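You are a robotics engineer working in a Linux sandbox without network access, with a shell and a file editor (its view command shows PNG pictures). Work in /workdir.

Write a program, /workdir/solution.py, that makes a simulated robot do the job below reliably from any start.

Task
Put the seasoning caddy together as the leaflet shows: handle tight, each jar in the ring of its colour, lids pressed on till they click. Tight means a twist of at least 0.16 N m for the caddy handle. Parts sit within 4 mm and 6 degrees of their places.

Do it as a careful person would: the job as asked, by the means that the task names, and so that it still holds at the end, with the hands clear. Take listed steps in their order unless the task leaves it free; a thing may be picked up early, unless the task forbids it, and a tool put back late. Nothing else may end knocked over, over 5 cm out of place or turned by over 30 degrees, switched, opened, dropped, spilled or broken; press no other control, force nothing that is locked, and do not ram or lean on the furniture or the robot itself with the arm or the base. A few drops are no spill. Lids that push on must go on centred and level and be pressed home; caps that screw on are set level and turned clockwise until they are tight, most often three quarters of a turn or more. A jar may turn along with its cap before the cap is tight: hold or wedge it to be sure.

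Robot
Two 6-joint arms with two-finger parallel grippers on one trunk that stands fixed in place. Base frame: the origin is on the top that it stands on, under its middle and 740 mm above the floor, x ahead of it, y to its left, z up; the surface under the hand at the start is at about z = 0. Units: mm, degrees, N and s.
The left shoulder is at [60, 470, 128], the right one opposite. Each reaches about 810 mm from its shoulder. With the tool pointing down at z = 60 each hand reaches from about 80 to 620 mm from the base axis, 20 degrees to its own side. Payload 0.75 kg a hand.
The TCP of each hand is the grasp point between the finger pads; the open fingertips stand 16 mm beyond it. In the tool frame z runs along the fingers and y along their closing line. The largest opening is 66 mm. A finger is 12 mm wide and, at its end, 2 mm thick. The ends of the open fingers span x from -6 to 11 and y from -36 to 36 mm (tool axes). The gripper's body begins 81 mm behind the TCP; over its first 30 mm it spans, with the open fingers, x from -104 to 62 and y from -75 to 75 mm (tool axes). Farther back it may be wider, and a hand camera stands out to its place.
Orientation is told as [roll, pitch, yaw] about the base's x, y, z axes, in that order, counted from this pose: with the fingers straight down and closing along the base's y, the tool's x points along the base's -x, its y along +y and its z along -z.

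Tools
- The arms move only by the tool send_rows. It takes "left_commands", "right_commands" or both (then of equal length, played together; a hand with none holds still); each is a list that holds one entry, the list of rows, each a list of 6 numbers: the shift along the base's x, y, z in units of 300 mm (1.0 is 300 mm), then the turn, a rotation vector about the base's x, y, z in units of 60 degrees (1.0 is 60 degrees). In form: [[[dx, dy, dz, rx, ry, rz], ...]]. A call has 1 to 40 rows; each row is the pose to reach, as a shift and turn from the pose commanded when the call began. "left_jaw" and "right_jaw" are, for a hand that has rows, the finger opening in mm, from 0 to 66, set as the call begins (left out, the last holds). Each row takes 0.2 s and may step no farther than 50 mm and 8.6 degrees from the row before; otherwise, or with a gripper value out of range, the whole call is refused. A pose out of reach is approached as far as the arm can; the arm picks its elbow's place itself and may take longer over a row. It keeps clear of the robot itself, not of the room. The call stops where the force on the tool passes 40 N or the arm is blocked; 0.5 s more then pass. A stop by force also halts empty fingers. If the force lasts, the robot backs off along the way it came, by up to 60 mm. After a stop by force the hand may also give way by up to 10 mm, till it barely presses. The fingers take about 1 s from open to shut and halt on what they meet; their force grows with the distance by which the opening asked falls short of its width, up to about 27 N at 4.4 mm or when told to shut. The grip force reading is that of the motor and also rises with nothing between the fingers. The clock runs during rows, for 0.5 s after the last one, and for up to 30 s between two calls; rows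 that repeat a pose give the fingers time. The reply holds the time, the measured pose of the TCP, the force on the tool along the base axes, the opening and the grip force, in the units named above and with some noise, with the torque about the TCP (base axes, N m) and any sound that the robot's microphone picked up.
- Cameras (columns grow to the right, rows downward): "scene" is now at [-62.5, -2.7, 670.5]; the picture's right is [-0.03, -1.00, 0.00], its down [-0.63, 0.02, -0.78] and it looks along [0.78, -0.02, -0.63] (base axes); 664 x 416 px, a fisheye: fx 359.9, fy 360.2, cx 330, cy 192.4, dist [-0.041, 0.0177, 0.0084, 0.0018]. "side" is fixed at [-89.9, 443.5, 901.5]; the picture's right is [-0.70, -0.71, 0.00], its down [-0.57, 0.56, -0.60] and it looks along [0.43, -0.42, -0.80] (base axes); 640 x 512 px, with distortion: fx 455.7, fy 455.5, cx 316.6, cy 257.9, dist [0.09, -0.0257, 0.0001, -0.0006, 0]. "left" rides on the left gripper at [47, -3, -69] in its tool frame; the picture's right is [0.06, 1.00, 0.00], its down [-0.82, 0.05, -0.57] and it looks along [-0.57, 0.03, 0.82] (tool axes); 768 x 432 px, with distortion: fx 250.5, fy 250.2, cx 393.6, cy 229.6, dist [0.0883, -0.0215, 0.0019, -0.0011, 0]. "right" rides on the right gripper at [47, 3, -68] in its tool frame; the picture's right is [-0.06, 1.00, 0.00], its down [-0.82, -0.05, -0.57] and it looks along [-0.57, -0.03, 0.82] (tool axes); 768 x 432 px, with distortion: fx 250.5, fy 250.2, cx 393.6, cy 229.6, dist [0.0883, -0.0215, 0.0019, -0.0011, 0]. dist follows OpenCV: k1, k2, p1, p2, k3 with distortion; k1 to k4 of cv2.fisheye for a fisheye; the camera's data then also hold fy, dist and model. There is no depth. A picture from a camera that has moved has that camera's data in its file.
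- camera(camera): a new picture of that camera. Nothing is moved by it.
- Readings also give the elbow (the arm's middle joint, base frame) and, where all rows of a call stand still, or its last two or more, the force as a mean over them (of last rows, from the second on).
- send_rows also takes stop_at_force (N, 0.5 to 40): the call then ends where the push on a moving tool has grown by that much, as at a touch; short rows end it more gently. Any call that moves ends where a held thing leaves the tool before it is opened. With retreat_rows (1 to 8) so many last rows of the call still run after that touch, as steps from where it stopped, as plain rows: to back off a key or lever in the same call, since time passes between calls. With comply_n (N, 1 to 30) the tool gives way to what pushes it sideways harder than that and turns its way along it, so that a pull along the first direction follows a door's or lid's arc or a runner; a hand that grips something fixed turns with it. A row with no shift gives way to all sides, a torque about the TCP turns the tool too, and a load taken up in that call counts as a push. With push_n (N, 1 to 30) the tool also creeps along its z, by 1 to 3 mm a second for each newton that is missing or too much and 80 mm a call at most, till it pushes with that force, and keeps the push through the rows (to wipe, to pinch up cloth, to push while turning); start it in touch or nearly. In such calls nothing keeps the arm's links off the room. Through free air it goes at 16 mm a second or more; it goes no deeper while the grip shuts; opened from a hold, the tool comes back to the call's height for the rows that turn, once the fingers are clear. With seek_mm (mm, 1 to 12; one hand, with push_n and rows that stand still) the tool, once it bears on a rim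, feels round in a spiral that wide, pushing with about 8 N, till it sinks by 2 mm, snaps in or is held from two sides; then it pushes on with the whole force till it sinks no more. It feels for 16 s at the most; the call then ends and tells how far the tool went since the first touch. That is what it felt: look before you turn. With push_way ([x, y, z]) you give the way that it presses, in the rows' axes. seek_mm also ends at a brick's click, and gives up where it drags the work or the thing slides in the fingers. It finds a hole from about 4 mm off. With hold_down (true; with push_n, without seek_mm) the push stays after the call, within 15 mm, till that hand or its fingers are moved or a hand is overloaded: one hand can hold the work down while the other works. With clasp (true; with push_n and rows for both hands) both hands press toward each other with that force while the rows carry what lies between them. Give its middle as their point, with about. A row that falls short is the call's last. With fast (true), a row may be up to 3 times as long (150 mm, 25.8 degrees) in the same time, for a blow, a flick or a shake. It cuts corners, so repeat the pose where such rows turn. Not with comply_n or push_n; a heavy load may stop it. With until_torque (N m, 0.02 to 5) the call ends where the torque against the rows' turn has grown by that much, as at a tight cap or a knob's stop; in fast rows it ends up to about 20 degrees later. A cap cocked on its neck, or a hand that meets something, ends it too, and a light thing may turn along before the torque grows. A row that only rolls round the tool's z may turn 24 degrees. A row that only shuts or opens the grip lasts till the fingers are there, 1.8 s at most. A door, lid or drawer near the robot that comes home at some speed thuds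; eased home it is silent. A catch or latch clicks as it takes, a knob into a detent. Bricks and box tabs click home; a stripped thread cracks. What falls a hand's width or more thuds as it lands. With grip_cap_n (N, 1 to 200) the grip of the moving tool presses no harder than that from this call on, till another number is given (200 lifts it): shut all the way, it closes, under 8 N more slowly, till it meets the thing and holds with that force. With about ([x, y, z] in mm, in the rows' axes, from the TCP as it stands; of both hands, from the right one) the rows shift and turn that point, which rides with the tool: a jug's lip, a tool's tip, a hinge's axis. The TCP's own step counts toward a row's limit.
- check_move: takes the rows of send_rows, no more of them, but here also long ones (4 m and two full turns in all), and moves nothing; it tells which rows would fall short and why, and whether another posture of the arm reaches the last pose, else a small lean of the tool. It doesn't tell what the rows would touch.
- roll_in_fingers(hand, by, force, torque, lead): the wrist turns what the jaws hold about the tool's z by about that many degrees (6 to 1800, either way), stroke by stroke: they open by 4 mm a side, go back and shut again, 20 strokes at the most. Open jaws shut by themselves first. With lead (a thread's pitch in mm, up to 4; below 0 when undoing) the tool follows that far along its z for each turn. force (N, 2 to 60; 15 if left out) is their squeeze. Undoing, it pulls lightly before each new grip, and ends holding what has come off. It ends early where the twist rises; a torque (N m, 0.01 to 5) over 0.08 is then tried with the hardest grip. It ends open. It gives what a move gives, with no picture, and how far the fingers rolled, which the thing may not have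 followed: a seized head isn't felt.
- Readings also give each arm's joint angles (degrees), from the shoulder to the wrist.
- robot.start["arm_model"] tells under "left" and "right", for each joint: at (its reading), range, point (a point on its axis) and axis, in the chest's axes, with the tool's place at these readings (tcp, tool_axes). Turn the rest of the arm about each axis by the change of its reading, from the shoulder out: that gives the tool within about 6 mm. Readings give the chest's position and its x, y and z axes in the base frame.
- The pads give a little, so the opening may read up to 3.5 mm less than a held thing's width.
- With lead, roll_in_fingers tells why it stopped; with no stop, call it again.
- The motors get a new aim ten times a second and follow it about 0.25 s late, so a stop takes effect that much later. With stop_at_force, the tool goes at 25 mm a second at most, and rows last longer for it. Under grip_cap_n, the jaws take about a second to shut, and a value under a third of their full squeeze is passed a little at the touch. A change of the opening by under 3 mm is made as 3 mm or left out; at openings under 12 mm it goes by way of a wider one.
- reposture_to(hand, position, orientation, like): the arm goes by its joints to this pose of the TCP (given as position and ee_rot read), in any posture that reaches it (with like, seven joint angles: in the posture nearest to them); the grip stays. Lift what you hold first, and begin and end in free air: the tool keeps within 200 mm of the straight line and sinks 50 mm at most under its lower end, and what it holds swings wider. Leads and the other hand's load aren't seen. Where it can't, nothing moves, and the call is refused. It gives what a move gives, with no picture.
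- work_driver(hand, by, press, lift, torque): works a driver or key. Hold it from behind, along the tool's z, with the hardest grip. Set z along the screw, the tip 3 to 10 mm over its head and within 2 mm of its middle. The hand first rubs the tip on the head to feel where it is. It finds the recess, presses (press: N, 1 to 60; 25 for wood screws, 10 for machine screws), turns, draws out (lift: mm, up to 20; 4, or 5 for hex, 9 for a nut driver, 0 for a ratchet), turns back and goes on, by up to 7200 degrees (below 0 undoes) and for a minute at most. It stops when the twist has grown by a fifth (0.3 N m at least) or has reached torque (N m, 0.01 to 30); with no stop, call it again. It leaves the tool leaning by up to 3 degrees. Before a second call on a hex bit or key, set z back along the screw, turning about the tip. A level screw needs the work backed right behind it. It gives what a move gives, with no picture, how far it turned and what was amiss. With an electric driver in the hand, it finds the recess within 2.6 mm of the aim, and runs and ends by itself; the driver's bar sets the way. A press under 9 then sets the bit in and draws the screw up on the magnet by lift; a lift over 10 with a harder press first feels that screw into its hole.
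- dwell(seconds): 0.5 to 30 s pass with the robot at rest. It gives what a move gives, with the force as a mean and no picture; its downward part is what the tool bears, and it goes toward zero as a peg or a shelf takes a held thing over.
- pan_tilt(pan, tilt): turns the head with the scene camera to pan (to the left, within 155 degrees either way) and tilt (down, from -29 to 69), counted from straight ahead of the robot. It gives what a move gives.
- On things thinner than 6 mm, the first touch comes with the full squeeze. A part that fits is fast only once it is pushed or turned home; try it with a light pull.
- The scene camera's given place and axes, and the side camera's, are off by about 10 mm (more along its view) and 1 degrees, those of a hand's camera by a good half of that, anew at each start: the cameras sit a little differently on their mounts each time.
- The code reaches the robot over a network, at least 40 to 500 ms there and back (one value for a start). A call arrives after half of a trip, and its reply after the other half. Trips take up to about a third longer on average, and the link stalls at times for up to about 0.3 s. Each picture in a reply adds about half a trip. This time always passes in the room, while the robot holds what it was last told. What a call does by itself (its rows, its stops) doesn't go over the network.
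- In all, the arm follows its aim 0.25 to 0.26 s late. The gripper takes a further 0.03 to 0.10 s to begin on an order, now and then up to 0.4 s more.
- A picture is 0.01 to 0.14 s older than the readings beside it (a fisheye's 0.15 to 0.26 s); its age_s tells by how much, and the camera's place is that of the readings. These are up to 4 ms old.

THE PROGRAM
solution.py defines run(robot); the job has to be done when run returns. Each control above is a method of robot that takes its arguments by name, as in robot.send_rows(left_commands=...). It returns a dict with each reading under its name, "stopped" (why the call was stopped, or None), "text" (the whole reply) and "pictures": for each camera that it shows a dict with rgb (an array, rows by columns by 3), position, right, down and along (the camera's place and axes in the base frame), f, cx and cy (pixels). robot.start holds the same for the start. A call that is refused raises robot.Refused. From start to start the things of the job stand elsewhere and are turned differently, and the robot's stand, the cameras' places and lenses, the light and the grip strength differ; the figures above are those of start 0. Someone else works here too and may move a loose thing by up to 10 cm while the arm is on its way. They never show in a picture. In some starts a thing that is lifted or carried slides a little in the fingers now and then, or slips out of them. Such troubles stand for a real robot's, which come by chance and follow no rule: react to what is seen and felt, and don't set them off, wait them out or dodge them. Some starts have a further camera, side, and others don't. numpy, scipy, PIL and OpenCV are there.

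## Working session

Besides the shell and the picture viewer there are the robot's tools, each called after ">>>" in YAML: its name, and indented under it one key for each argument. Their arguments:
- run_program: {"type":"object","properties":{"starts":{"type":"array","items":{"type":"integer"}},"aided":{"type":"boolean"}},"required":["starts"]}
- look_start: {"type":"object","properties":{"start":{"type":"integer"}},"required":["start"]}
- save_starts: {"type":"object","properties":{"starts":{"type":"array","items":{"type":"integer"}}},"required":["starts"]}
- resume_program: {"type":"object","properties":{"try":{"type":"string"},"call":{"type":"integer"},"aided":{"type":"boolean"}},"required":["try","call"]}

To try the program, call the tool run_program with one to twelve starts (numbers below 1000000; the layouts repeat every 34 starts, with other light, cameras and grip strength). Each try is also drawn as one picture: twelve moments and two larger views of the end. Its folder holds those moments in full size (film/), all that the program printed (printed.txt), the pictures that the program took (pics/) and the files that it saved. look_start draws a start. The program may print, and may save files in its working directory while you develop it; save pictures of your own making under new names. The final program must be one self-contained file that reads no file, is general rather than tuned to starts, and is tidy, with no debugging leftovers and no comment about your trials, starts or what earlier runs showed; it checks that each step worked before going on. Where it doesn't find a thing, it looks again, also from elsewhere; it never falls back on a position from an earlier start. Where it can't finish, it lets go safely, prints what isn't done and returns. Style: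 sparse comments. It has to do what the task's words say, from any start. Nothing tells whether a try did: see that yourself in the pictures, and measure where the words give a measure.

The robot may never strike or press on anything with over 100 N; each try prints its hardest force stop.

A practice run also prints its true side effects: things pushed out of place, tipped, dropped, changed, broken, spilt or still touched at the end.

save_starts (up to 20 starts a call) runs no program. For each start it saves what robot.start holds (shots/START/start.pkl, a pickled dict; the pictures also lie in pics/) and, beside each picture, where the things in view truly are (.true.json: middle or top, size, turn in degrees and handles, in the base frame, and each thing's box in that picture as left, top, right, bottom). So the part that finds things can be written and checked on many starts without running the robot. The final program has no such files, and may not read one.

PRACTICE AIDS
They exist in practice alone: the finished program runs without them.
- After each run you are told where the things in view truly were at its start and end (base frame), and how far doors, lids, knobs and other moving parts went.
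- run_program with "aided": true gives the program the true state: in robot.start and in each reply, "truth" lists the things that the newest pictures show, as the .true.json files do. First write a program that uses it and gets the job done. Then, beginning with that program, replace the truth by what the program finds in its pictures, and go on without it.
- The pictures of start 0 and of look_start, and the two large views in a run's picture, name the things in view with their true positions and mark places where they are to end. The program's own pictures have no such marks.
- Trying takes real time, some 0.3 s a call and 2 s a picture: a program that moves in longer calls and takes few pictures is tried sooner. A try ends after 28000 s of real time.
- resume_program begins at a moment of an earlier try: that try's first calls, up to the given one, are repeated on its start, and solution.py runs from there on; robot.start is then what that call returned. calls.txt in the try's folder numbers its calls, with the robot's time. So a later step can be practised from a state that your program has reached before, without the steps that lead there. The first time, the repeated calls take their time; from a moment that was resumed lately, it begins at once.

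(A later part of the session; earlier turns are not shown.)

>>> run_program:
  starts: [272,273,274,275,276,277,278,279,280,281,282,283]

```text
start 272: the program ran to its end; ended at 1192 s after 703 calls; force stops 0; side effects: none; picture: runs/050_start272/film.png
truly, at the start (base frame, mm): caddy base middle [329.0, -18.0, 31.0], turned -103.0 degrees; brass spacer middle [136.0, 352.0, 13.0], turned -115.0 degrees; brass spacer middle [497.0, 208.0, 8.0], turned -92.0 degrees; brass spacer middle [501.0, 424.0, 8.0], turned -59.0 degrees; brass spacer middle [450.0, 368.0, 23.0], turned 4.0 degrees; jar holder plate middle [352.0, 246.0, 23.0], turned -93.0 degrees; chilli flake jar middle [340.0, -192.0, 43.0], turned -90.0 degrees; seasoning spoon middle [420.0, -210.0, 65.0], turned -90.0 degrees; sugar jar middle [327.0, -273.0, 43.0], turned 36.0 degrees; seasoning spoon middle [420.0, -280.0, 65.0], turned -90.0 degrees; peanut jar middle [340.0, -356.0, 43.0], turned -90.0 degrees; seasoning spoon middle [420.0, -350.0, 65.0], turned -90.0 degrees; green chilli jar middle [504.0, -393.0, 33.0], turned 79.0 degrees; seasoning spoon middle [420.0, -420.0, 65.0], turned -90.0 degrees; caddy handle middle [554.0, 398.0, 12.0], turned 71.0 degrees; jar lid middle [149.0, -112.0, 13.0], turned 25.0 degrees
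truly, at the end (base frame, mm): caddy base middle [327.0, -17.0, 31.0], turned -103.0 degrees; brass spacer middle [231.0, -78.0, 31.0], turned -23.0 degrees; brass spacer middle [423.0, 43.0, 31.0], turned -30.0 degrees; brass spacer middle [268.0, 79.0, 31.0], turned -140.0 degrees; brass spacer middle [388.0, -114.0, 31.0], turned -97.0 degrees; jar holder plate middle [328.0, -17.0, 37.0], turned -103.0 degrees; chilli flake jar middle [295.0, 33.0, 51.0], turned -87.0 degrees; seasoning spoon middle [311.0, -90.0, 73.0], turned -12.0 degrees; sugar jar middle [278.0, -49.0, 51.0], turned 99.0 degrees; seasoning spoon middle [255.0, -1.0, 73.0], turned -103.0 degrees; peanut jar middle [380.0, 16.0, 51.0], turned -131.0 degrees; seasoning spoon middle [345.0, 56.0, 73.0], turned 167.0 degrees; green chilli jar middle [359.0, -68.0, 51.0], turned 81.0 degrees; seasoning spoon middle [401.0, -34.0, 73.0], turned 77.0 degrees; caddy handle middle [327.0, -17.0, 97.0], turned 169.0 degrees; jar lid middle [380.0, 16.0, 91.0], turned 57.0 degrees

start 273: the program ran to its end; ended at 1335 s after 744 calls; force stops 0; side effects: none; picture: runs/050_start273/film.png
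truly, at the start (base frame, mm): caddy base middle [313.0, -115.0, 31.0], turned -94.0 degrees; brass spacer middle [181.0, 232.0, 8.0], turned 100.0 degrees; brass spacer middle [449.0, 300.0, 23.0], turned -169.0 degrees; brass spacer middle [217.0, 38.0, 23.0], turned 118.0 degrees; brass spacer middle [514.0, 283.0, 13.0], turned -101.0 degrees; jar holder plate middle [367.0, 122.0, 23.0], turned 14.0 degrees; chilli flake jar middle [164.0, -43.0, 33.0], turned -175.0 degrees; seasoning spoon middle [420.0, -310.0, 65.0], turned -90.0 degrees; sugar jar middle [340.0, -374.0, 43.0], turned -90.0 degrees; seasoning spoon middle [420.0, -380.0, 65.0], turned -90.0 degrees; peanut jar middle [340.0, -456.0, 43.0], turned -90.0 degrees; seasoning spoon middle [420.0, -450.0, 65.0], turned -90.0 degrees; green chilli jar middle [202.0, -618.0, 33.0], turned 20.0 degrees; seasoning spoon middle [420.0, -520.0, 65.0], turned -90.0 degrees; caddy handle middle [149.0, 317.0, 12.0], turned 49.0 degrees; jar lid middle [315.0, -294.0, 23.0], turned 144.0 degrees
truly, at the end (base frame, mm): caddy base middle [312.0, -113.0, 31.0], turned -95.0 degrees; brass spacer middle [239.0, -27.0, 31.0], turned 87.0 degrees; brass spacer middle [398.0, -40.0, 31.0], turned 157.0 degrees; brass spacer middle [384.0, -200.0, 31.0], turned 80.0 degrees; brass spacer middle [225.0, -186.0, 31.0], turned -137.0 degrees; jar holder plate middle [311.0, -114.0, 37.0], turned -95.0 degrees; chilli flake jar middle [274.0, -70.0, 51.0], turned -46.0 degrees; seasoning spoon middle [384.0, -122.0, 73.0], turned 84.0 degrees; sugar jar middle [267.0, -153.0, 51.0], turned -25.0 degrees; seasoning spoon middle [317.0, -40.0, 73.0], turned 175.0 degrees; peanut jar middle [355.0, -76.0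, 51.0], turned -20.0 degrees; seasoning spoon middle [236.0, -109.0, 73.0], turned -95.0 degrees; green chilli jar middle [349.0, -160.0, 51.0], turned 119.0 degrees; seasoning spoon middle [305.0, -188.0, 73.0], turned -5.0 degrees; caddy handle middle [312.0, -113.0, 97.0], turned 106.0 degrees; jar lid middle [355.0, -76.0, 91.0], turned 169.0 degrees

start 274: the program ran to its end; ended at 1175 s after 700 calls; force stops 0; side effects: none; picture: runs/050_start274/film.png
truly, at the start (base frame, mm): caddy base middle [259.0, -134.0, 31.0], turned -92.0 degrees; brass spacer middle [229.0, 233.0, 23.0], turned 41.0 degrees; brass spacer middle [161.0, 20.0, 13.0], turned 18.0 degrees; brass spacer middle [212.0, -22.0, 8.0], turned -1.0 degrees; brass spacer middle [159.0, 315.0, 13.0], turned -58.0 degrees; jar holder plate middle [325.0, 110.0, 23.0], turned -90.0 degrees; chilli flake jar middle [500.0, -430.0, 33.0], turned 58.0 degrees; seasoning spoon middle [420.0, -310.0, 65.0], turned -90.0 degrees; sugar jar middle [358.0, -368.0, 43.0], turned 30.0 degrees; seasoning spoon middle [420.0, -380.0, 65.0], turned -90.0 degrees; peanut jar middle [340.0, -456.0, 43.0], turned -90.0 degrees; seasoning spoon middle [420.0, -450.0, 65.0], turned -90.0 degrees; green chilli jar middle [264.0, -633.0, 33.0], turned 106.0 degrees; seasoning spoon middle [420.0, -520.0, 65.0], turned -90.0 degrees; caddy handle middle [511.0, 241.0, 12.0], turned 45.0 degrees; jar lid middle [177.0, -285.0, 15.0], turned -121.0 degrees
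truly, at the end (base frame, mm): caddy base middle [259.0, -133.0, 31.0], turned -92.0 degrees; brass spacer middle [177.0, -212.0, 31.0], turned 39.0 degrees; brass spacer middle [337.0, -216.0, 31.0], turned -15.0 degrees; brass spacer middle [181.0, -52.0, 31.0], turned -175.0 degrees; brass spacer middle [341.0, -56.0, 31.0], turned -15.0 degrees; jar holder plate middle [259.0, -133.0, 37.0], turned -92.0 degrees; chilli flake jar middle [219.0, -91.0, 51.0], turned -94.0 degrees; seasoning spoon middle [260.0, -59.0, 73.0], turned 178.0 degrees; sugar jar middle [217.0, -175.0, 51.0], turned 87.0 degrees; seasoning spoon middle [257.0, -208.0, 73.0], turned -3.0 degrees; peanut jar middle [303.0, -92.0, 51.0], turned 12.0 degrees; seasoning spoon middle [186.0, -132.0, 73.0], turned -88.0 degrees; green chilli jar middle [301.0, -178.0, 51.0], turned 176.0 degrees; seasoning spoon middle [334.0, -136.0, 73.0], turned 89.0 degrees; caddy handle middle [259.0, -133.0, 97.0], turned 16.0 degrees; jar lid middle [301.0, -178.0, 91.0], turned -137.0 degrees

start 275: the program ran to its end; ended at 1071 s after 676 calls; force stops 0; side effects: none; picture: runs/050_start275/film.png
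truly, at the start (base frame, mm): caddy base middle [299.0, 25.0, 31.0], turned -85.0 degrees; brass spacer middle [230.0, 410.0, 23.0], turned 90.0 degrees; brass spacer middle [495.0, 301.0, 13.0], turned -51.0 degrees; brass spacer middle [371.0, 456.0, 13.0], turned 1.0 degrees; brass spacer middle [508.0, 380.0, 13.0], turned 49.0 degrees; jar holder plate middle [279.0, 268.0, 23.0], turned 110.0 degrees; chilli flake jar middle [297.0, -131.0, 43.0], turned 12.0 degrees; seasoning spoon middle [420.0, -160.0, 65.0], turned -90.0 degrees; sugar jar middle [320.0, -215.0, 43.0], turned 115.0 degrees; seasoning spoon middle [420.0, -230.0, 65.0], turned -90.0 degrees; peanut jar middle [283.0, -313.0, 43.0], turned 175.0 degrees; seasoning spoon middle [420.0, -300.0, 65.0], turned -90.0 degrees; green chilli jar middle [373.0, -324.0, 43.0], turned -84.0 degrees; seasoning spoon middle [420.0, -370.0, 65.0], turned -90.0 degrees; caddy handle middle [460.0, 321.0, 19.0], turned -6.0 degrees; jar lid middle [192.0, -136.0, 21.0], turned -60.0 degrees
truly, at the end (base frame, mm): caddy base middle [299.0, 25.0, 31.0], turned -85.0 degrees; brass spacer middle [373.0, 111.0, 31.0], turned 64.0 degrees; brass spacer middle [226.0, -60.0, 31.0], turned -107.0 degrees; brass spacer middle [213.0, 99.0, 31.0], turned -70.0 degrees; brass spacer middle [385.0, -49.0, 31.0], turned -22.0 degrees; jar holder plate middle [300.0, 25.0, 37.0], turned -85.0 degrees; chilli flake jar middle [255.0, 62.0, 51.0], turned -13.0 degrees; seasoning spoon middle [307.0, -48.0, 73.0], turned 5.0 degrees; sugar jar middle [262.0, -22.0, 51.0], turned 165.0 degrees; seasoning spoon middle [225.0, 19.0, 73.0], turned -85.0 degrees; peanut jar middle [337.0, 70.0, 51.0], turned -44.0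 degrees; seasoning spoon middle [294.0, 99.0, 73.0], turned -175.0 degrees; green chilli jar middle [346.0, -14.0, 51.0], turned -79.0 degrees; seasoning spoon middle [375.0, 32.0, 73.0], turned 96.0 degrees; caddy handle middle [299.0, 25.0, 97.0], turned -5.0 degrees; jar lid middle [337.0, 70.0, 91.0], turned -154.0 degrees

start 276: the program ran to its end; ended at 1165 s after 720 calls; force stops 0; side effects: none; picture: runs/050_start276/film.png
truly, at the start (base frame, mm): caddy base middle [293.0, 32.0, 31.0], turned -92.0 degrees; brass spacer middle [175.0, 429.0, 8.0], turned 88.0 degrees; brass spacer middle [201.0, 335.0, 23.0], turned -91.0 degrees; brass spacer middle [310.0, 481.0, 8.0], turned 177.0 degrees; brass spacer middle [492.0, 370.0, 13.0], turned -97.0 degrees; jar holder plate middle [317.0, 279.0, 23.0], turned -93.0 degrees; chilli flake jar middle [449.0, -73.0, 38.0], turned 70.0 degrees; seasoning spoon middle [423.0, -152.0, 65.0], turned -82.0 degrees; sugar jar middle [360.0, -220.0, 43.0], turned -32.0 degrees; seasoning spoon middle [434.0, -221.0, 65.0], turned -82.0 degrees; peanut jar middle [366.0, -308.0, 43.0], turned -82.0 degrees; seasoning spoon middle [444.0, -290.0, 65.0], turned -82.0 degrees; green chilli jar middle [432.0, -435.0, 39.0], turned -107.0 degrees; seasoning spoon middle [454.0, -359.0, 65.0], turned -82.0 degrees; caddy handle middle [462.0, 491.0, 12.0], turned 110.0 degrees; jar lid middle [344.0, -132.0, 23.0], turned 79.0 degrees
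truly, at the end (base frame, mm): caddy base middle [293.0, 32.0, 31.0], turned -94.0 degrees; brass spacer middle [379.0, 106.0, 31.0], turned 173.0 degrees; brass spacer middle [368.0, -54.0, 31.0], turned -147.0 degrees; jar holder plate middle [294.0, 31.0, 37.0], turned -94.0 degrees; chilli flake jar middle [256.0, 75.0, 51.0], turned 83.0 degrees; seasoning spoon middle [368.0, 27.0, 73.0], turned 87.0 degrees; sugar jar middle [249.0, -7.0, 51.0], turned 9.0 degrees; seasoning spoon middle [300.0, 104.0, 73.0], turned 175.0 degrees; peanut jar middle [340.0, 69.0, 51.0], turned 76.0 degrees; seasoning spoon middle [220.0, 35.0, 73.0], turned -93.0 degrees; green chilli jar middle [334.0, -14.0, 51.0], turned -56.0 degrees; seasoning spoon middle [290.0, -43.0, 73.0], turned -4.0 degrees; caddy handle middle [293.0, 32.0, 97.0], turned 73.0 degrees; jar lid middle [249.0, -7.0, 91.0], turned 90.0 degrees; jar lid middle [340.0, 69.0, 91.0], turned -80.0 degrees; jar lid middle [334.0, -14.0, 91.0], turned -13.0 degrees

start 277: the program ran to its end; ended at 1201 s after 721 calls; force stops 0; side effects: none; picture: runs/050_start277/film.png
truly, at the start (base frame, mm): caddy base middle [300.0, -130.0, 31.0], turned -90.0 degrees; brass spacer middle [167.0, 232.0, 13.0], turned -54.0 degrees; brass spacer middle [440.0, 229.0, 23.0], turned -114.0 degrees; brass spacer middle [515.0, 274.0, 13.0], turned -156.0 degrees; brass spacer middle [331.0, 305.0, 13.0], turned 80.0 degrees; jar holder plate middle [325.0, 110.0, 23.0], turned -90.0 degrees; chilli flake jar middle [446.0, -231.0, 38.0], turned -152.0 degrees; seasoning spoon middle [420.0, -310.0, 65.0], turned -90.0 degrees; sugar jar middle [288.0, -382.0, 43.0], turned 77.0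 degrees; seasoning spoon middle [420.0, -380.0, 65.0], turned -90.0 degrees; peanut jar middle [340.0, -456.0, 43.0], turned -90.0 degrees; seasoning spoon middle [420.0, -450.0, 65.0], turned -90.0 degrees; green chilli jar middle [268.0, -603.0, 33.0], turned 141.0 degrees; seasoning spoon middle [420.0, -520.0, 65.0], turned -90.0 degrees; caddy handle middle [492.0, 149.0, 12.0], turned 141.0 degrees; jar lid middle [251.0, -463.0, 23.0], turned 5.0 degrees
truly, at the end (base frame, mm): caddy base middle [300.0, -130.0, 31.0], turned -91.0 degrees; brass spacer middle [378.0, -212.0, 31.0], turned -145.0 degrees; brass spacer middle [381.0, -52.0, 31.0], turned -146.0 degrees; brass spacer middle [219.0, -209.0, 31.0], turned 107.0 degrees; brass spacer middle [221.0, -48.0, 31.0], turned 32.0 degrees; jar holder plate middle [300.0, -130.0, 37.0], turned -92.0 degrees; chilli flake jar middle [257.0, -86.0, 51.0], turned -99.0 degrees; seasoning spoon middle [302.0, -54.0, 73.0], turned 178.0 degrees; sugar jar middle [256.0, -170.0, 51.0], turned 91.0 degrees; seasoning spoon middle [297.0, -204.0, 73.0], turned -1.0 degrees; peanut jar middle [343.0, -88.0, 51.0], turned -77.0 degrees; seasoning spoon middle [225.0, -129.0, 73.0], turned -91.0 degrees; green chilli jar middle [339.0, -173.0, 51.0], turned -101.0 degrees; seasoning spoon middle [374.0, -133.0, 73.0], turned 89.0 degrees; caddy handle middle [300.0, -130.0, 97.0], turned 94.0 degrees; jar lid middle [256.0, -170.0, 91.0], turned 48.0 degrees

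start 278: the program ran to its end; ended at 1257 s after 674 calls; force stops 0; side effects: none; picture: runs/050_start278/film.png
truly, at the start (base frame, mm): caddy base middle [290.0, -122.0, 31.0], turned -90.0 degrees; brass spacer middle [171.0, 280.0, 13.0], turned 150.0 degrees; brass spacer middle [503.0, 193.0, 13.0], turned -69.0 degrees; brass spacer middle [396.0, 255.0, 23.0], turned -102.0 degrees; brass spacer middle [400.0, 326.0, 13.0], turned 41.0 degrees; jar holder plate middle [325.0, 110.0, 23.0], turned -90.0 degrees; chilli flake jar middle [281.0, -277.0, 43.0], turned -167.0 degrees; seasoning spoon middle [420.0, -310.0, 65.0], turned -90.0 degrees; sugar jar middle [293.0, -379.0, 43.0], turned -67.0 degrees; seasoning spoon middle [420.0, -380.0, 65.0], turned -90.0 degrees; peanut jar middle [340.0, -456.0, 43.0], turned -90.0 degrees; seasoning spoon middle [420.0, -450.0, 65.0], turned -90.0 degrees; green chilli jar middle [171.0, -580.0, 33.0], turned 100.0 degrees; seasoning spoon middle [420.0, -520.0, 65.0], turned -90.0 degrees; caddy handle middle [517.0, 316.0, 12.0], turned 107.0 degrees; jar lid middle [185.0, -280.0, 19.0], turned -58.0 degrees
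truly, at the end (base frame, mm): caddy base middle [290.0, -122.0, 31.0], turned -90.0 degrees; brass spacer middle [370.0, -42.0, 31.0], turned 30.0 degrees; brass spacer middle [210.0, -42.0, 31.0], turned -100.0 degrees; brass spacer middle [370.0, -202.0, 31.0], turned 126.0 degrees; brass spacer middle [210.0, -202.0, 31.0], turned 22.0 degrees; jar holder plate middle [289.0, -122.0, 37.0], turned -90.0 degrees; chilli flake jar middle [247.0, -81.0, 51.0], turned -121.0 degrees; seasoning spoon middle [288.0, -48.0, 73.0], turned 180.0 degrees; sugar jar middle [247.0, -165.0, 51.0], turned -67.0 degrees; seasoning spoon middle [364.0, -123.0, 73.0], turned 90.0 degrees; peanut jar middle [330.0, -79.0, 51.0], turned -16.0 degrees; seasoning spoon middle [288.0, -196.0, 73.0], turned 0.0 degrees; green chilli jar middle [331.0, -165.0, 51.0], turned -125.0 degrees; seasoning spoon middle [216.0, -123.0, 73.0], turned -90.0 degrees; caddy handle middle [290.0, -122.0, 97.0], turned 67.0 degrees; jar lid middle [247.0, -165.0, 91.0], turned -41.0 degrees

start 279: the program ran to its end; ended at 1173 s after 714 calls; force stops 0; side effects: none; picture: runs/050_start279/film.png
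truly, at the start (base frame, mm): caddy base middle [301.0, 22.0, 31.0], turned -89.0 degrees; brass spacer middle [153.0, 376.0, 13.0], turned 31.0 degrees; brass spacer middle [462.0, 205.0, 13.0], turned 59.0 degrees; brass spacer middle [372.0, 463.0, 13.0], turned -33.0 degrees; brass spacer middle [175.0, 231.0, 8.0], turned -88.0 degrees; jar holder plate middle [325.0, 250.0, 23.0], turned -90.0 degrees; chilli flake jar middle [241.0, -249.0, 43.0], turned 60.0 degrees; seasoning spoon middle [433.0, -170.0, 65.0], turned -90.0 degrees; sugar jar middle [353.0, -234.0, 43.0], turned -90.0 degrees; seasoning spoon middle [433.0, -240.0, 65.0], turned -90.0 degrees; peanut jar middle [368.0, -314.0, 43.0], turned 79.0 degrees; seasoning spoon middle [433.0, -310.0, 65.0], turned -90.0 degrees; green chilli jar middle [518.0, -295.0, 33.0], turned -151.0 degrees; seasoning spoon middle [433.0, -380.0, 65.0], turned -90.0 degrees; caddy handle middle [475.0, 119.0, 12.0], turned 134.0 degrees; jar lid middle [270.0, -138.0, 23.0], turned 60.0 degrees
truly, at the end (base frame, mm): caddy base middle [301.0, 24.0, 31.0], turned -89.0 degrees; brass spacer middle [379.0, 106.0, 31.0], turned 28.0 degrees; brass spacer middle [223.0, -58.0, 31.0], turned 16.0 degrees; brass spacer middle [383.0, -55.0, 31.0], turned -108.0 degrees; brass spacer middle [219.0, 102.0, 31.0], turned 1.0 degrees; jar holder plate middle [301.0, 24.0, 37.0], turned -89.0 degrees; chilli flake jar middle [257.0, 64.0, 51.0], turned 46.0 degrees; seasoning spoon middle [227.0, 21.0, 73.0], turned -90.0 degrees; sugar jar middle [259.0, -18.0, 51.0], turned -44.0 degrees; seasoning spoon middle [303.0, -50.0, 73.0], turned -1.0 degrees; peanut jar middle [344.0, 67.0, 51.0], turned -55.0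 degrees; seasoning spoon middle [300.0, 98.0, 73.0], turned 180.0 degrees; green chilli jar middle [344.0, -18.0, 51.0], turned -134.0 degrees; seasoning spoon middle [375.0, 24.0, 73.0], turned 92.0 degrees; caddy handle middle [301.0, 24.0, 97.0], turned 158.0 degrees; jar lid middle [259.0, -18.0, 91.0], turned 31.0 degrees

start 280: the program ran to its end; ended at 1303 s after 747 calls; force stops 0; side effects: none; picture: runs/050_start280/film.png
truly, at the start (base frame, mm): caddy base middle [287.0, 76.0, 31.0], turned -94.0 degrees; brass spacer middle [189.0, 428.0, 23.0], turned 170.0 degrees; brass spacer middle [493.0, 376.0, 13.0], turned 133.0 degrees; brass spacer middle [463.0, 260.0, 13.0], turned 10.0 degrees; brass spacer middle [200.0, 529.0, 8.0], turned 176.0 degrees; jar holder plate middle [301.0, 320.0, 23.0], turned -94.0 degrees; chilli flake jar middle [477.0, -233.0, 33.0], turned -94.0 degrees; seasoning spoon middle [420.0, -110.0, 65.0], turned -90.0 degrees; sugar jar middle [340.0, -174.0, 43.0], turned -90.0 degrees; seasoning spoon middle [420.0, -180.0, 65.0], turned -90.0 degrees; peanut jar middle [340.0, -256.0, 43.0], turned -90.0 degrees; seasoning spoon middle [420.0, -250.0, 65.0], turned -90.0 degrees; green chilli jar middle [296.0, -419.0, 33.0], turned -41.0 degrees; seasoning spoon middle [420.0, -320.0, 65.0], turned -90.0 degrees; caddy handle middle [378.0, 501.0, 19.0], turned 156.0 degrees; jar lid middle [451.0, 14.0, 13.0], turned -160.0 degrees
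truly, at the end (base frame, mm): caddy base middle [287.0, 75.0, 31.0], turned -94.0 degrees; brass spacer middle [214.0, 161.0, 31.0], turned 121.0 degrees; brass spacer middle [362.0, -10.0, 31.0], turned 102.0 degrees; brass spacer middle [372.0, 150.0, 31.0], turned -10.0 degrees; brass spacer middle [202.0, 1.0, 31.0], turned 128.0 degrees; jar holder plate middle [288.0, 75.0, 37.0], turned -95.0 degrees; chilli flake jar middle [249.0, 119.0, 51.0], turned 128.0 degrees; seasoning spoon middle [294.0, 148.0, 73.0], turned 175.0 degrees; sugar jar middle [244.0, 36.0, 51.0], turned -111.0 degrees; seasoning spoon middle [362.0, 68.0, 73.0], turned 85.0 degrees; peanut jar middle [332.0, 113.0, 51.0], turned -138.0 degrees; seasoning spoon middle [214.0, 81.0, 73.0], turned -95.0 degrees; green chilli jar middle [326.0, 29.0, 51.0], turned -91.0 degrees; seasoning spoon middle [283.0, 1.0, 73.0], turned -5.0 degrees; caddy handle middle [287.0, 75.0, 97.0], turned 80.0 degrees; jar lid middle [332.0, 113.0, 91.0], turned -135.0 degrees

start 281: the program ran to its end; ended at 1151 s after 690 calls; force stops 0; side effects: none; picture: runs/050_start281/film.png
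truly, at the start (base frame, mm): caddy base middle [319.0, -35.0, 31.0], turned -90.0 degrees; brass spacer middle [181.0, 339.0, 13.0], turned 167.0 degrees; brass spacer middle [505.0, 310.0, 13.0], turned 162.0 degrees; brass spacer middle [456.0, 416.0, 13.0], turned -131.0 degrees; brass spacer middle [235.0, 409.0, 13.0], turned -91.0 degrees; jar holder plate middle [325.0, 210.0, 23.0], turned -90.0 degrees; chilli flake jar middle [351.0, -187.0, 43.0], turned -168.0 degrees; seasoning spoon middle [437.0, -214.0, 65.0], turned -87.0 degrees; sugar jar middle [360.0, -282.0, 43.0], turned -87.0 degrees; seasoning spoon middle [440.0, -283.0, 65.0], turned -87.0 degrees; peanut jar middle [365.0, -364.0, 43.0], turned -87.0 degrees; seasoning spoon middle [444.0, -353.0, 65.0], turned -87.0 degrees; green chilli jar middle [491.0, -498.0, 38.0], turned 93.0 degrees; seasoning spoon middle [448.0, -423.0, 65.0], turned -87.0 degrees; caddy handle middle [118.0, 188.0, 12.0], turned 3.0 degrees; jar lid middle [136.0, -169.0, 13.0], turned -126.0 degrees
truly, at the end (base frame, mm): caddy base middle [318.0, -36.0, 31.0], turned -91.0 degrees; brass spacer middle [239.0, 46.0, 31.0], turned 150.0 degrees; brass spacer middle [238.0, -116.0, 31.0], turned 102.0 degrees; brass spacer middle [400.0, 44.0, 31.0], turned -175.0 degrees; brass spacer middle [398.0, -116.0, 31.0], turned 132.0 degrees; jar holder plate middle [319.0, -35.0, 37.0], turned -91.0 degrees; chilli flake jar middle [278.0, 8.0, 51.0], turned 116.0 degrees; seasoning spoon middle [320.0, 40.0, 73.0], turned 180.0 degrees; sugar jar middle [277.0, -77.0, 51.0], turned -178.0 degrees; seasoning spoon middle [318.0, -109.0, 73.0], turned 0.0 degrees; peanut jar middle [362.0, 6.0, 51.0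], turned -42.0 degrees; seasoning spoon middle [394.0, -34.0, 73.0], turned 89.0 degrees; green chilli jar middle [360.0, -78.0, 51.0], turned 104.0 degrees; seasoning spoon middle [245.0, -35.0, 73.0], turned -91.0 degrees; caddy handle middle [318.0, -36.0, 97.0], turned 157.0 degrees; jar lid middle [362.0, 6.0, 91.0], turned -82.0 degrees

start 282: the program ran to its end; ended at 1103 s after 700 calls; force stops 0; side effects: none; picture: runs/050_start282/film.png
truly, at the start (base frame, mm): caddy base middle [287.0, -122.0, 31.0], turned -88.0 degrees; brass spacer middle [185.0, 266.0, 13.0], turned -125.0 degrees; brass spacer middle [232.0, 330.0, 8.0], turned 179.0 degrees; brass spacer middle [499.0, 213.0, 13.0], turned -116.0 degrees; brass spacer middle [290.0, 286.0, 23.0], turned -114.0 degrees; jar holder plate middle [298.0, 121.0, 23.0], turned -68.0 degrees; chilli flake jar middle [454.0, -194.0, 33.0], turned -74.0 degrees; seasoning spoon middle [410.0, -307.0, 65.0], turned -89.0 degrees; sugar jar middle [330.0, -372.0, 43.0], turned -89.0 degrees; seasoning spoon middle [410.0, -377.0, 65.0], turned -89.0 degrees; peanut jar middle [331.0, -454.0, 43.0], turned -89.0 degrees; seasoning spoon middle [411.0, -447.0, 65.0], turned -89.0 degrees; green chilli jar middle [415.0, -596.0, 38.0], turned 81.0 degrees; seasoning spoon middle [412.0, -517.0, 65.0], turned -89.0 degrees; caddy handle middle [494.0, 15.0, 12.0], turned -4.0 degrees; jar lid middle [349.0, -276.0, 23.0], turned 152.0 degrees
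truly, at the end (base frame, mm): caddy base middle [287.0, -123.0, 31.0], turned -88.0 degrees; brass spacer middle [210.0, -206.0, 31.0], turned 163.0 degrees; brass spacer middle [369.0, -199.0, 31.0], turned 157.0 degrees; brass spacer middle [364.0, -40.0, 31.0], turned -6.0 degrees; jar holder plate middle [287.0, -124.0, 37.0], turned -88.0 degrees; chilli flake jar middle [243.0, -83.0, 51.0], turned -57.0 degrees; seasoning spoon middle [289.0, -200.0, 73.0], turned 2.0 degrees; sugar jar middle [247.0, -167.0, 51.0], turned -71.0 degrees; seasoning spoon middle [360.0, -122.0, 73.0], turned 91.0 degrees; peanut jar middle [327.0, -81.0, 51.0], turned 77.0 degrees; seasoning spoon middle [285.0, -49.0, 73.0], turned -179.0 degrees; green chilli jar middle [332.0, -163.0, 51.0], turned -169.0 degrees; seasoning spoon middle [212.0, -127.0, 73.0], turned -88.0 degrees; caddy handle middle [287.0, -123.0, 97.0], turned -102.0 degrees; jar lid middle [332.0, -163.0, 91.0], turned 139.0 degrees; jar lid middle [247.0, -167.0, 91.0], turned -80.0 degrees

start 283: the program ran to its end; ended at 1039 s after 681 calls; force stops 0; side effects: none; picture: runs/050_start283/film.png
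truly, at the start (base frame, mm): caddy base middle [270.0, -37.0, 31.0], turned -89.0 degrees; brass spacer middle [138.0, 354.0, 13.0], turned 1.0 degrees; brass spacer middle [233.0, 254.0, 23.0], turned 166.0 degrees; brass spacer middle [213.0, 198.0, 23.0], turned 63.0 degrees; brass spacer middle [496.0, 375.0, 13.0], turned 45.0 degrees; jar holder plate middle [368.0, 226.0, 23.0], turned 172.0 degrees; chilli flake jar middle [457.0, -101.0, 33.0], turned 57.0 degrees; seasoning spoon middle [420.0, -210.0, 65.0], turned -90.0 degrees; sugar jar middle [340.0, -274.0, 43.0], turned -90.0 degrees; seasoning spoon middle [420.0, -280.0, 65.0], turned -90.0 degrees; peanut jar middle [340.0, -356.0, 43.0], turned -90.0 degrees; seasoning spoon middle [420.0, -350.0, 65.0], turned -90.0 degrees; green chilli jar middle [503.0, -406.0, 33.0], turned 138.0 degrees; seasoning spoon middle [420.0, -420.0, 65.0], turned -90.0 degrees; caddy handle middle [517.0, 216.0, 12.0], turned -30.0 degrees; jar lid middle [499.0, -325.0, 13.0], turned 82.0 degrees
truly, at the end (base frame, mm): caddy base middle [270.0, -37.0, 31.0], turned -90.0 degrees; brass spacer middle [189.0, 42.0, 31.0], turned -12.0 degrees; brass spacer middle [191.0, -117.0, 31.0], turned 140.0 degrees; brass spacer middle [350.0, 43.0, 31.0], turned 64.0 degrees; brass spacer middle [351.0, -117.0, 31.0], turned 31.0 degrees; jar holder plate middle [269.0, -37.0, 37.0], turned -90.0 degrees; chilli flake jar middle [226.0, 6.0, 51.0], turned 73.0 degrees; seasoning spoon middle [195.0, -37.0, 73.0], turned -91.0 degrees; sugar jar middle [227.0, -78.0, 51.0], turned -61.0 degrees; seasoning spoon middle [268.0, -111.0, 73.0], turned -1.0 degrees; peanut jar middle [312.0, 6.0, 51.0], turned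 -15.0 degrees; seasoning spoon middle [269.0, 37.0, 73.0], turned 180.0 degrees; green chilli jar middle [312.0, -79.0, 51.0], turned 168.0 degrees; seasoning spoon middle [344.0, -37.0, 73.0], turned 89.0 degrees; caddy handle middle [270.0, -37.0, 97.0], turned 72.0 degrees; jar lid middle [312.0, 6.0, 91.0], turned 127.0 degrees
```

```bash
cd /workdir; ls runs/050_start272 runs/050_start272/film; sed -n '300,304p' runs/050_start272/calls.txt | cut -c1-300; for s in $(seq 272 283); do echo "$s printed:$(wc -c < runs/050_start$s/printed.txt) snaps:$(grep -ci 'snap' runs/050_start$s/calls.txt) left:$(grep -c 'left the tool' runs/050_start$s/calls.txt) thud:$(grep -c thud runs/050_start$s/calls.txt)"; done; cat runs/050_start272/printed.txt | head
```

```text
runs/050_start272:
calls.txt
film
film.png
pics
printed.txt
solution.py

runs/050_start272/film:
00_0s.png
01_36s.png
02_83s.png
03_125s.png
04_199s.png
05_282s.png
06_393s.png
07_546s.png
08_746s.png
09_872s.png
10_1022s.png
11_1192s.png
300 549.1 s send_rows
301 550.2 s send_rows
302 551.3 s send_rows
303 552.4 s send_rows
304 553.4 s send_rows
272 printed:0 snaps:0 left:0 thud:0
273 printed:0 snaps:0 left:0 thud:0
274 printed:0 snaps:0 left:0 thud:0
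275 printed:0 snaps:0 left:0 thud:0
276 printed:0 snaps:0 left:0 thud:0
277 printed:0 snaps:0 left:0 thud:0
278 printed:0 snaps:0 left:0 thud:0
279 printed:0 snaps:0 left:0 thud:0
280 printed:0 snaps:0 left:0 thud:0
281 printed:0 snaps:0 left:0 thud:0
282 printed:0 snaps:0 left:0 thud:0
283 printed:0 snaps:0 left:0 thud:0
```

```bash
cd /workdir && cmp solution.py final_050.py && echo same && wc -l solution.py && ls runs | grep '^050' && ls runs/050_start272 runs/050_start272/film && cat mk.py && wc -c runs/050_start*/printed.txt
```

```text
same
2198 solution.py
050_start272
050_start273
050_start274
050_start275
050_start276
050_start277
050_start278
050_start279
050_start280
050_start281
050_start282
050_start283
runs/050_start272:
calls.txt
film
film.png
pics
printed.txt
solution.py

runs/050_start272/film:
00_0s.png
01_36s.png
02_83s.png
03_125s.png
04_199s.png
05_282s.png
06_393s.png
07_546s.png
08_746s.png
09_872s.png
10_1022s.png
11_1192s.png
import cv2,numpy as np,sys
def sheet(files,out,cols,scale=1.0):
    ims=[cv2.imread(f) for f in files]
    ims=[cv2.resize(i,None,fx=scale,fy=scale,interpolation=cv2.INTER_AREA if scale<1 else cv2.INTER_CUBIC) for i in ims]
    h=max(i.shape[0] for i in ims);w=max(i.shape[1] for i in ims)
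    rows=(len(ims)+cols-1)//cols
    S=np.zeros((h*rows,w*cols,3),np.uint8)
    for k,i in enumerate(ims):
        S[k//cols*h:k//cols*h+i.shape[0],k%cols*w:k%cols*w+i.shape[1]]=i
        cv2.putText(S,'/'.join(files[k].split('/')[-3::2]),(k%cols*w+4,k//cols*h+14),0,0.45,(0,255,255),1)
    cv2.imwrite(out,S)
if __name__=='__main__':
    sheet(sys.argv[4:],sys.argv[1],int(sys.argv[2]),float(sys.argv[3]))
0 runs/050_start272/printed.txt
0 runs/050_start273/printed.txt
0 runs/050_start274/printed.txt
0 runs/050_start275/printed.txt
0 runs/050_start276/printed.txt
0 runs/050_start277/printed.txt
0 runs/050_start278/printed.txt
0 runs/050_start279/printed.txt
0 runs/050_start280/printed.txt
0 runs/050_start281/printed.txt
0 runs/050_start282/printed.txt
0 runs/050_start283/printed.txt
0 total
```

View /workdir/runs/050_start272/film.png

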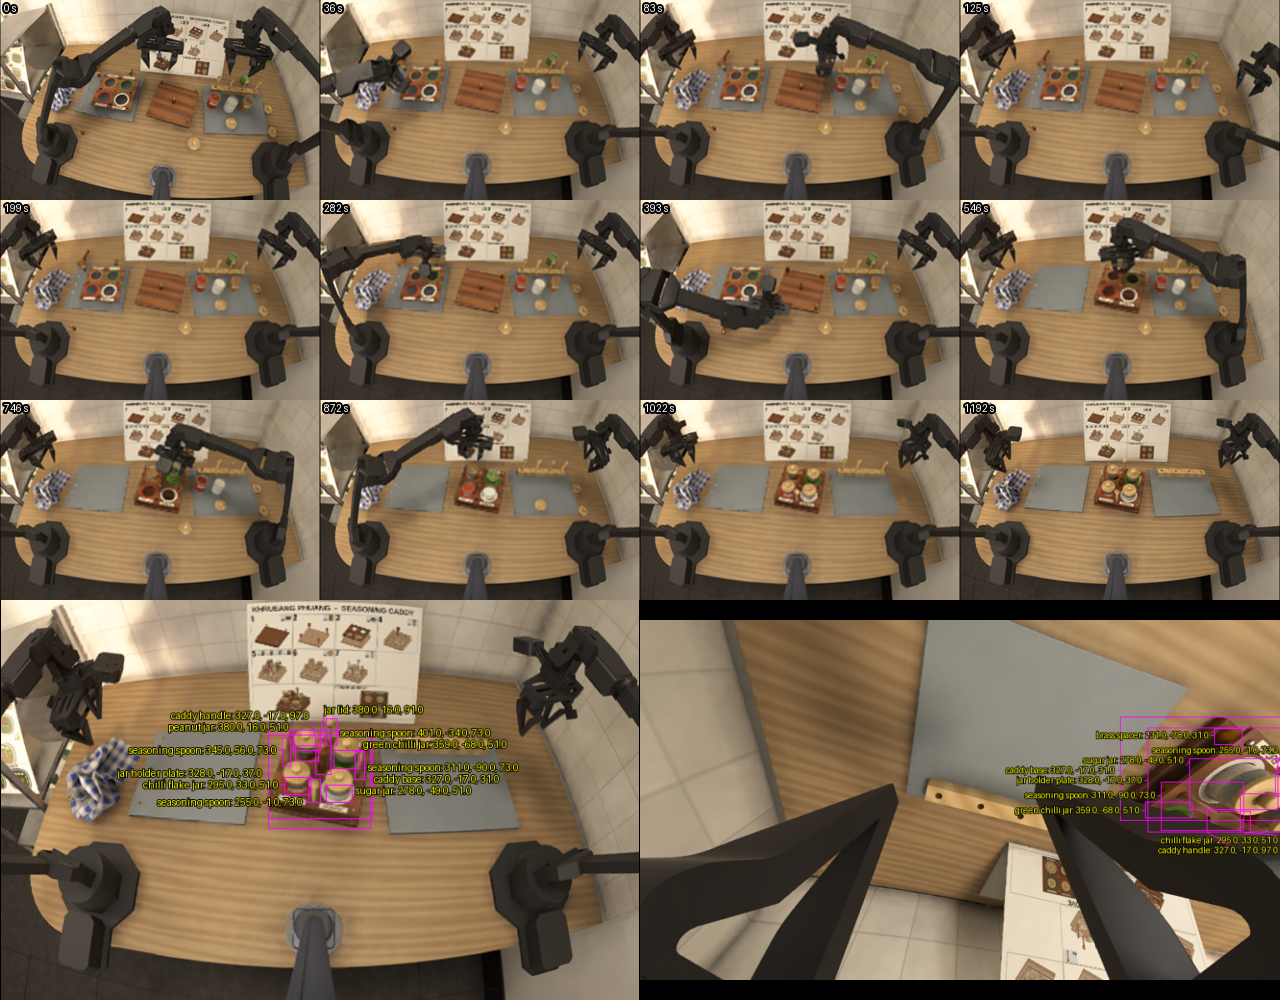

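```bash
cd /workdir && python3 - <<'E'
import cv2,glob
for d in sorted(glob.glob('runs/050_start*')):
    print(d, cv2.imread(d+'/film.png').shape, cv2.imread(sorted(glob.glob(d+'/film/*'))[-1]).shape, sorted(glob.glob(d+'/film/*'))[-1], len(open(d+'/calls.txt').readlines()))
E
for d in runs/050_start*; do cmp $d/solution.py solution.py; done
```

```text
runs/050_start272 (1000, 1280, 3) (400, 640, 3) runs/050_start272/film/11_1192s.png 703
runs/050_start273 (1000, 1280, 3) (400, 640, 3) runs/050_start273/film/11_1335s.png 744
runs/050_start274 (1000, 1280, 3) (400, 640, 3) runs/050_start274/film/11_1175s.png 700
runs/050_start275 (1000, 1280, 3) (400, 640, 3) runs/050_start275/film/11_1071s.png 676
runs/050_start276 (1000, 1280, 3) (400, 640, 3) runs/050_start276/film/11_1165s.png 720
runs/050_start277 (1000, 1280, 3) (400, 640, 3) runs/050_start277/film/11_1201s.png 721
runs/050_start278 (1000, 1280, 3) (400, 640, 3) runs/050_start278/film/11_1257s.png 674
runs/050_start279 (1000, 1280, 3) (400, 640, 3) runs/050_start279/film/11_1173s.png 714
runs/050_start280 (1000, 1280, 3) (400, 640, 3) runs/050_start280/film/11_1303s.png 747
runs/050_start281 (1000, 1280, 3) (400, 640, 3) runs/050_start281/film/11_1151s.png 690
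runs/050_start282 (1000, 1280, 3) (400, 640, 3) runs/050_start282/film/11_1103s.png 700
runs/050_start283 (1000, 1280, 3) (400, 640, 3) runs/050_start283/film/11_1039s.png 681
```

```bash
cd /workdir && python3 - <<'E'
import cv2,glob,numpy as np
ims=[]
for d in sorted(glob.glob('runs/050_start*')):
    im=cv2.imread(sorted(glob.glob(d+'/film/*'))[-1])
    c=im[70:270,190:450]
    c=cv2.resize(c,None,fx=1.9,fy=1.9,interpolation=cv2.INTER_CUBIC)
    cv2.putText(c,d[-3:],(4,20),0,0.7,(0,255,255),2)
    ims.append(c)
cv2.imwrite('end050_crop.png',np.vstack([np.hstack(ims[i:i+3]) for i in range(0,12,3)]))
E
python3 mk.py end050_full.png 3 0.8 $(for d in runs/050_start*; do ls $d/film/11_*; done)
```

```text
(no output)
```

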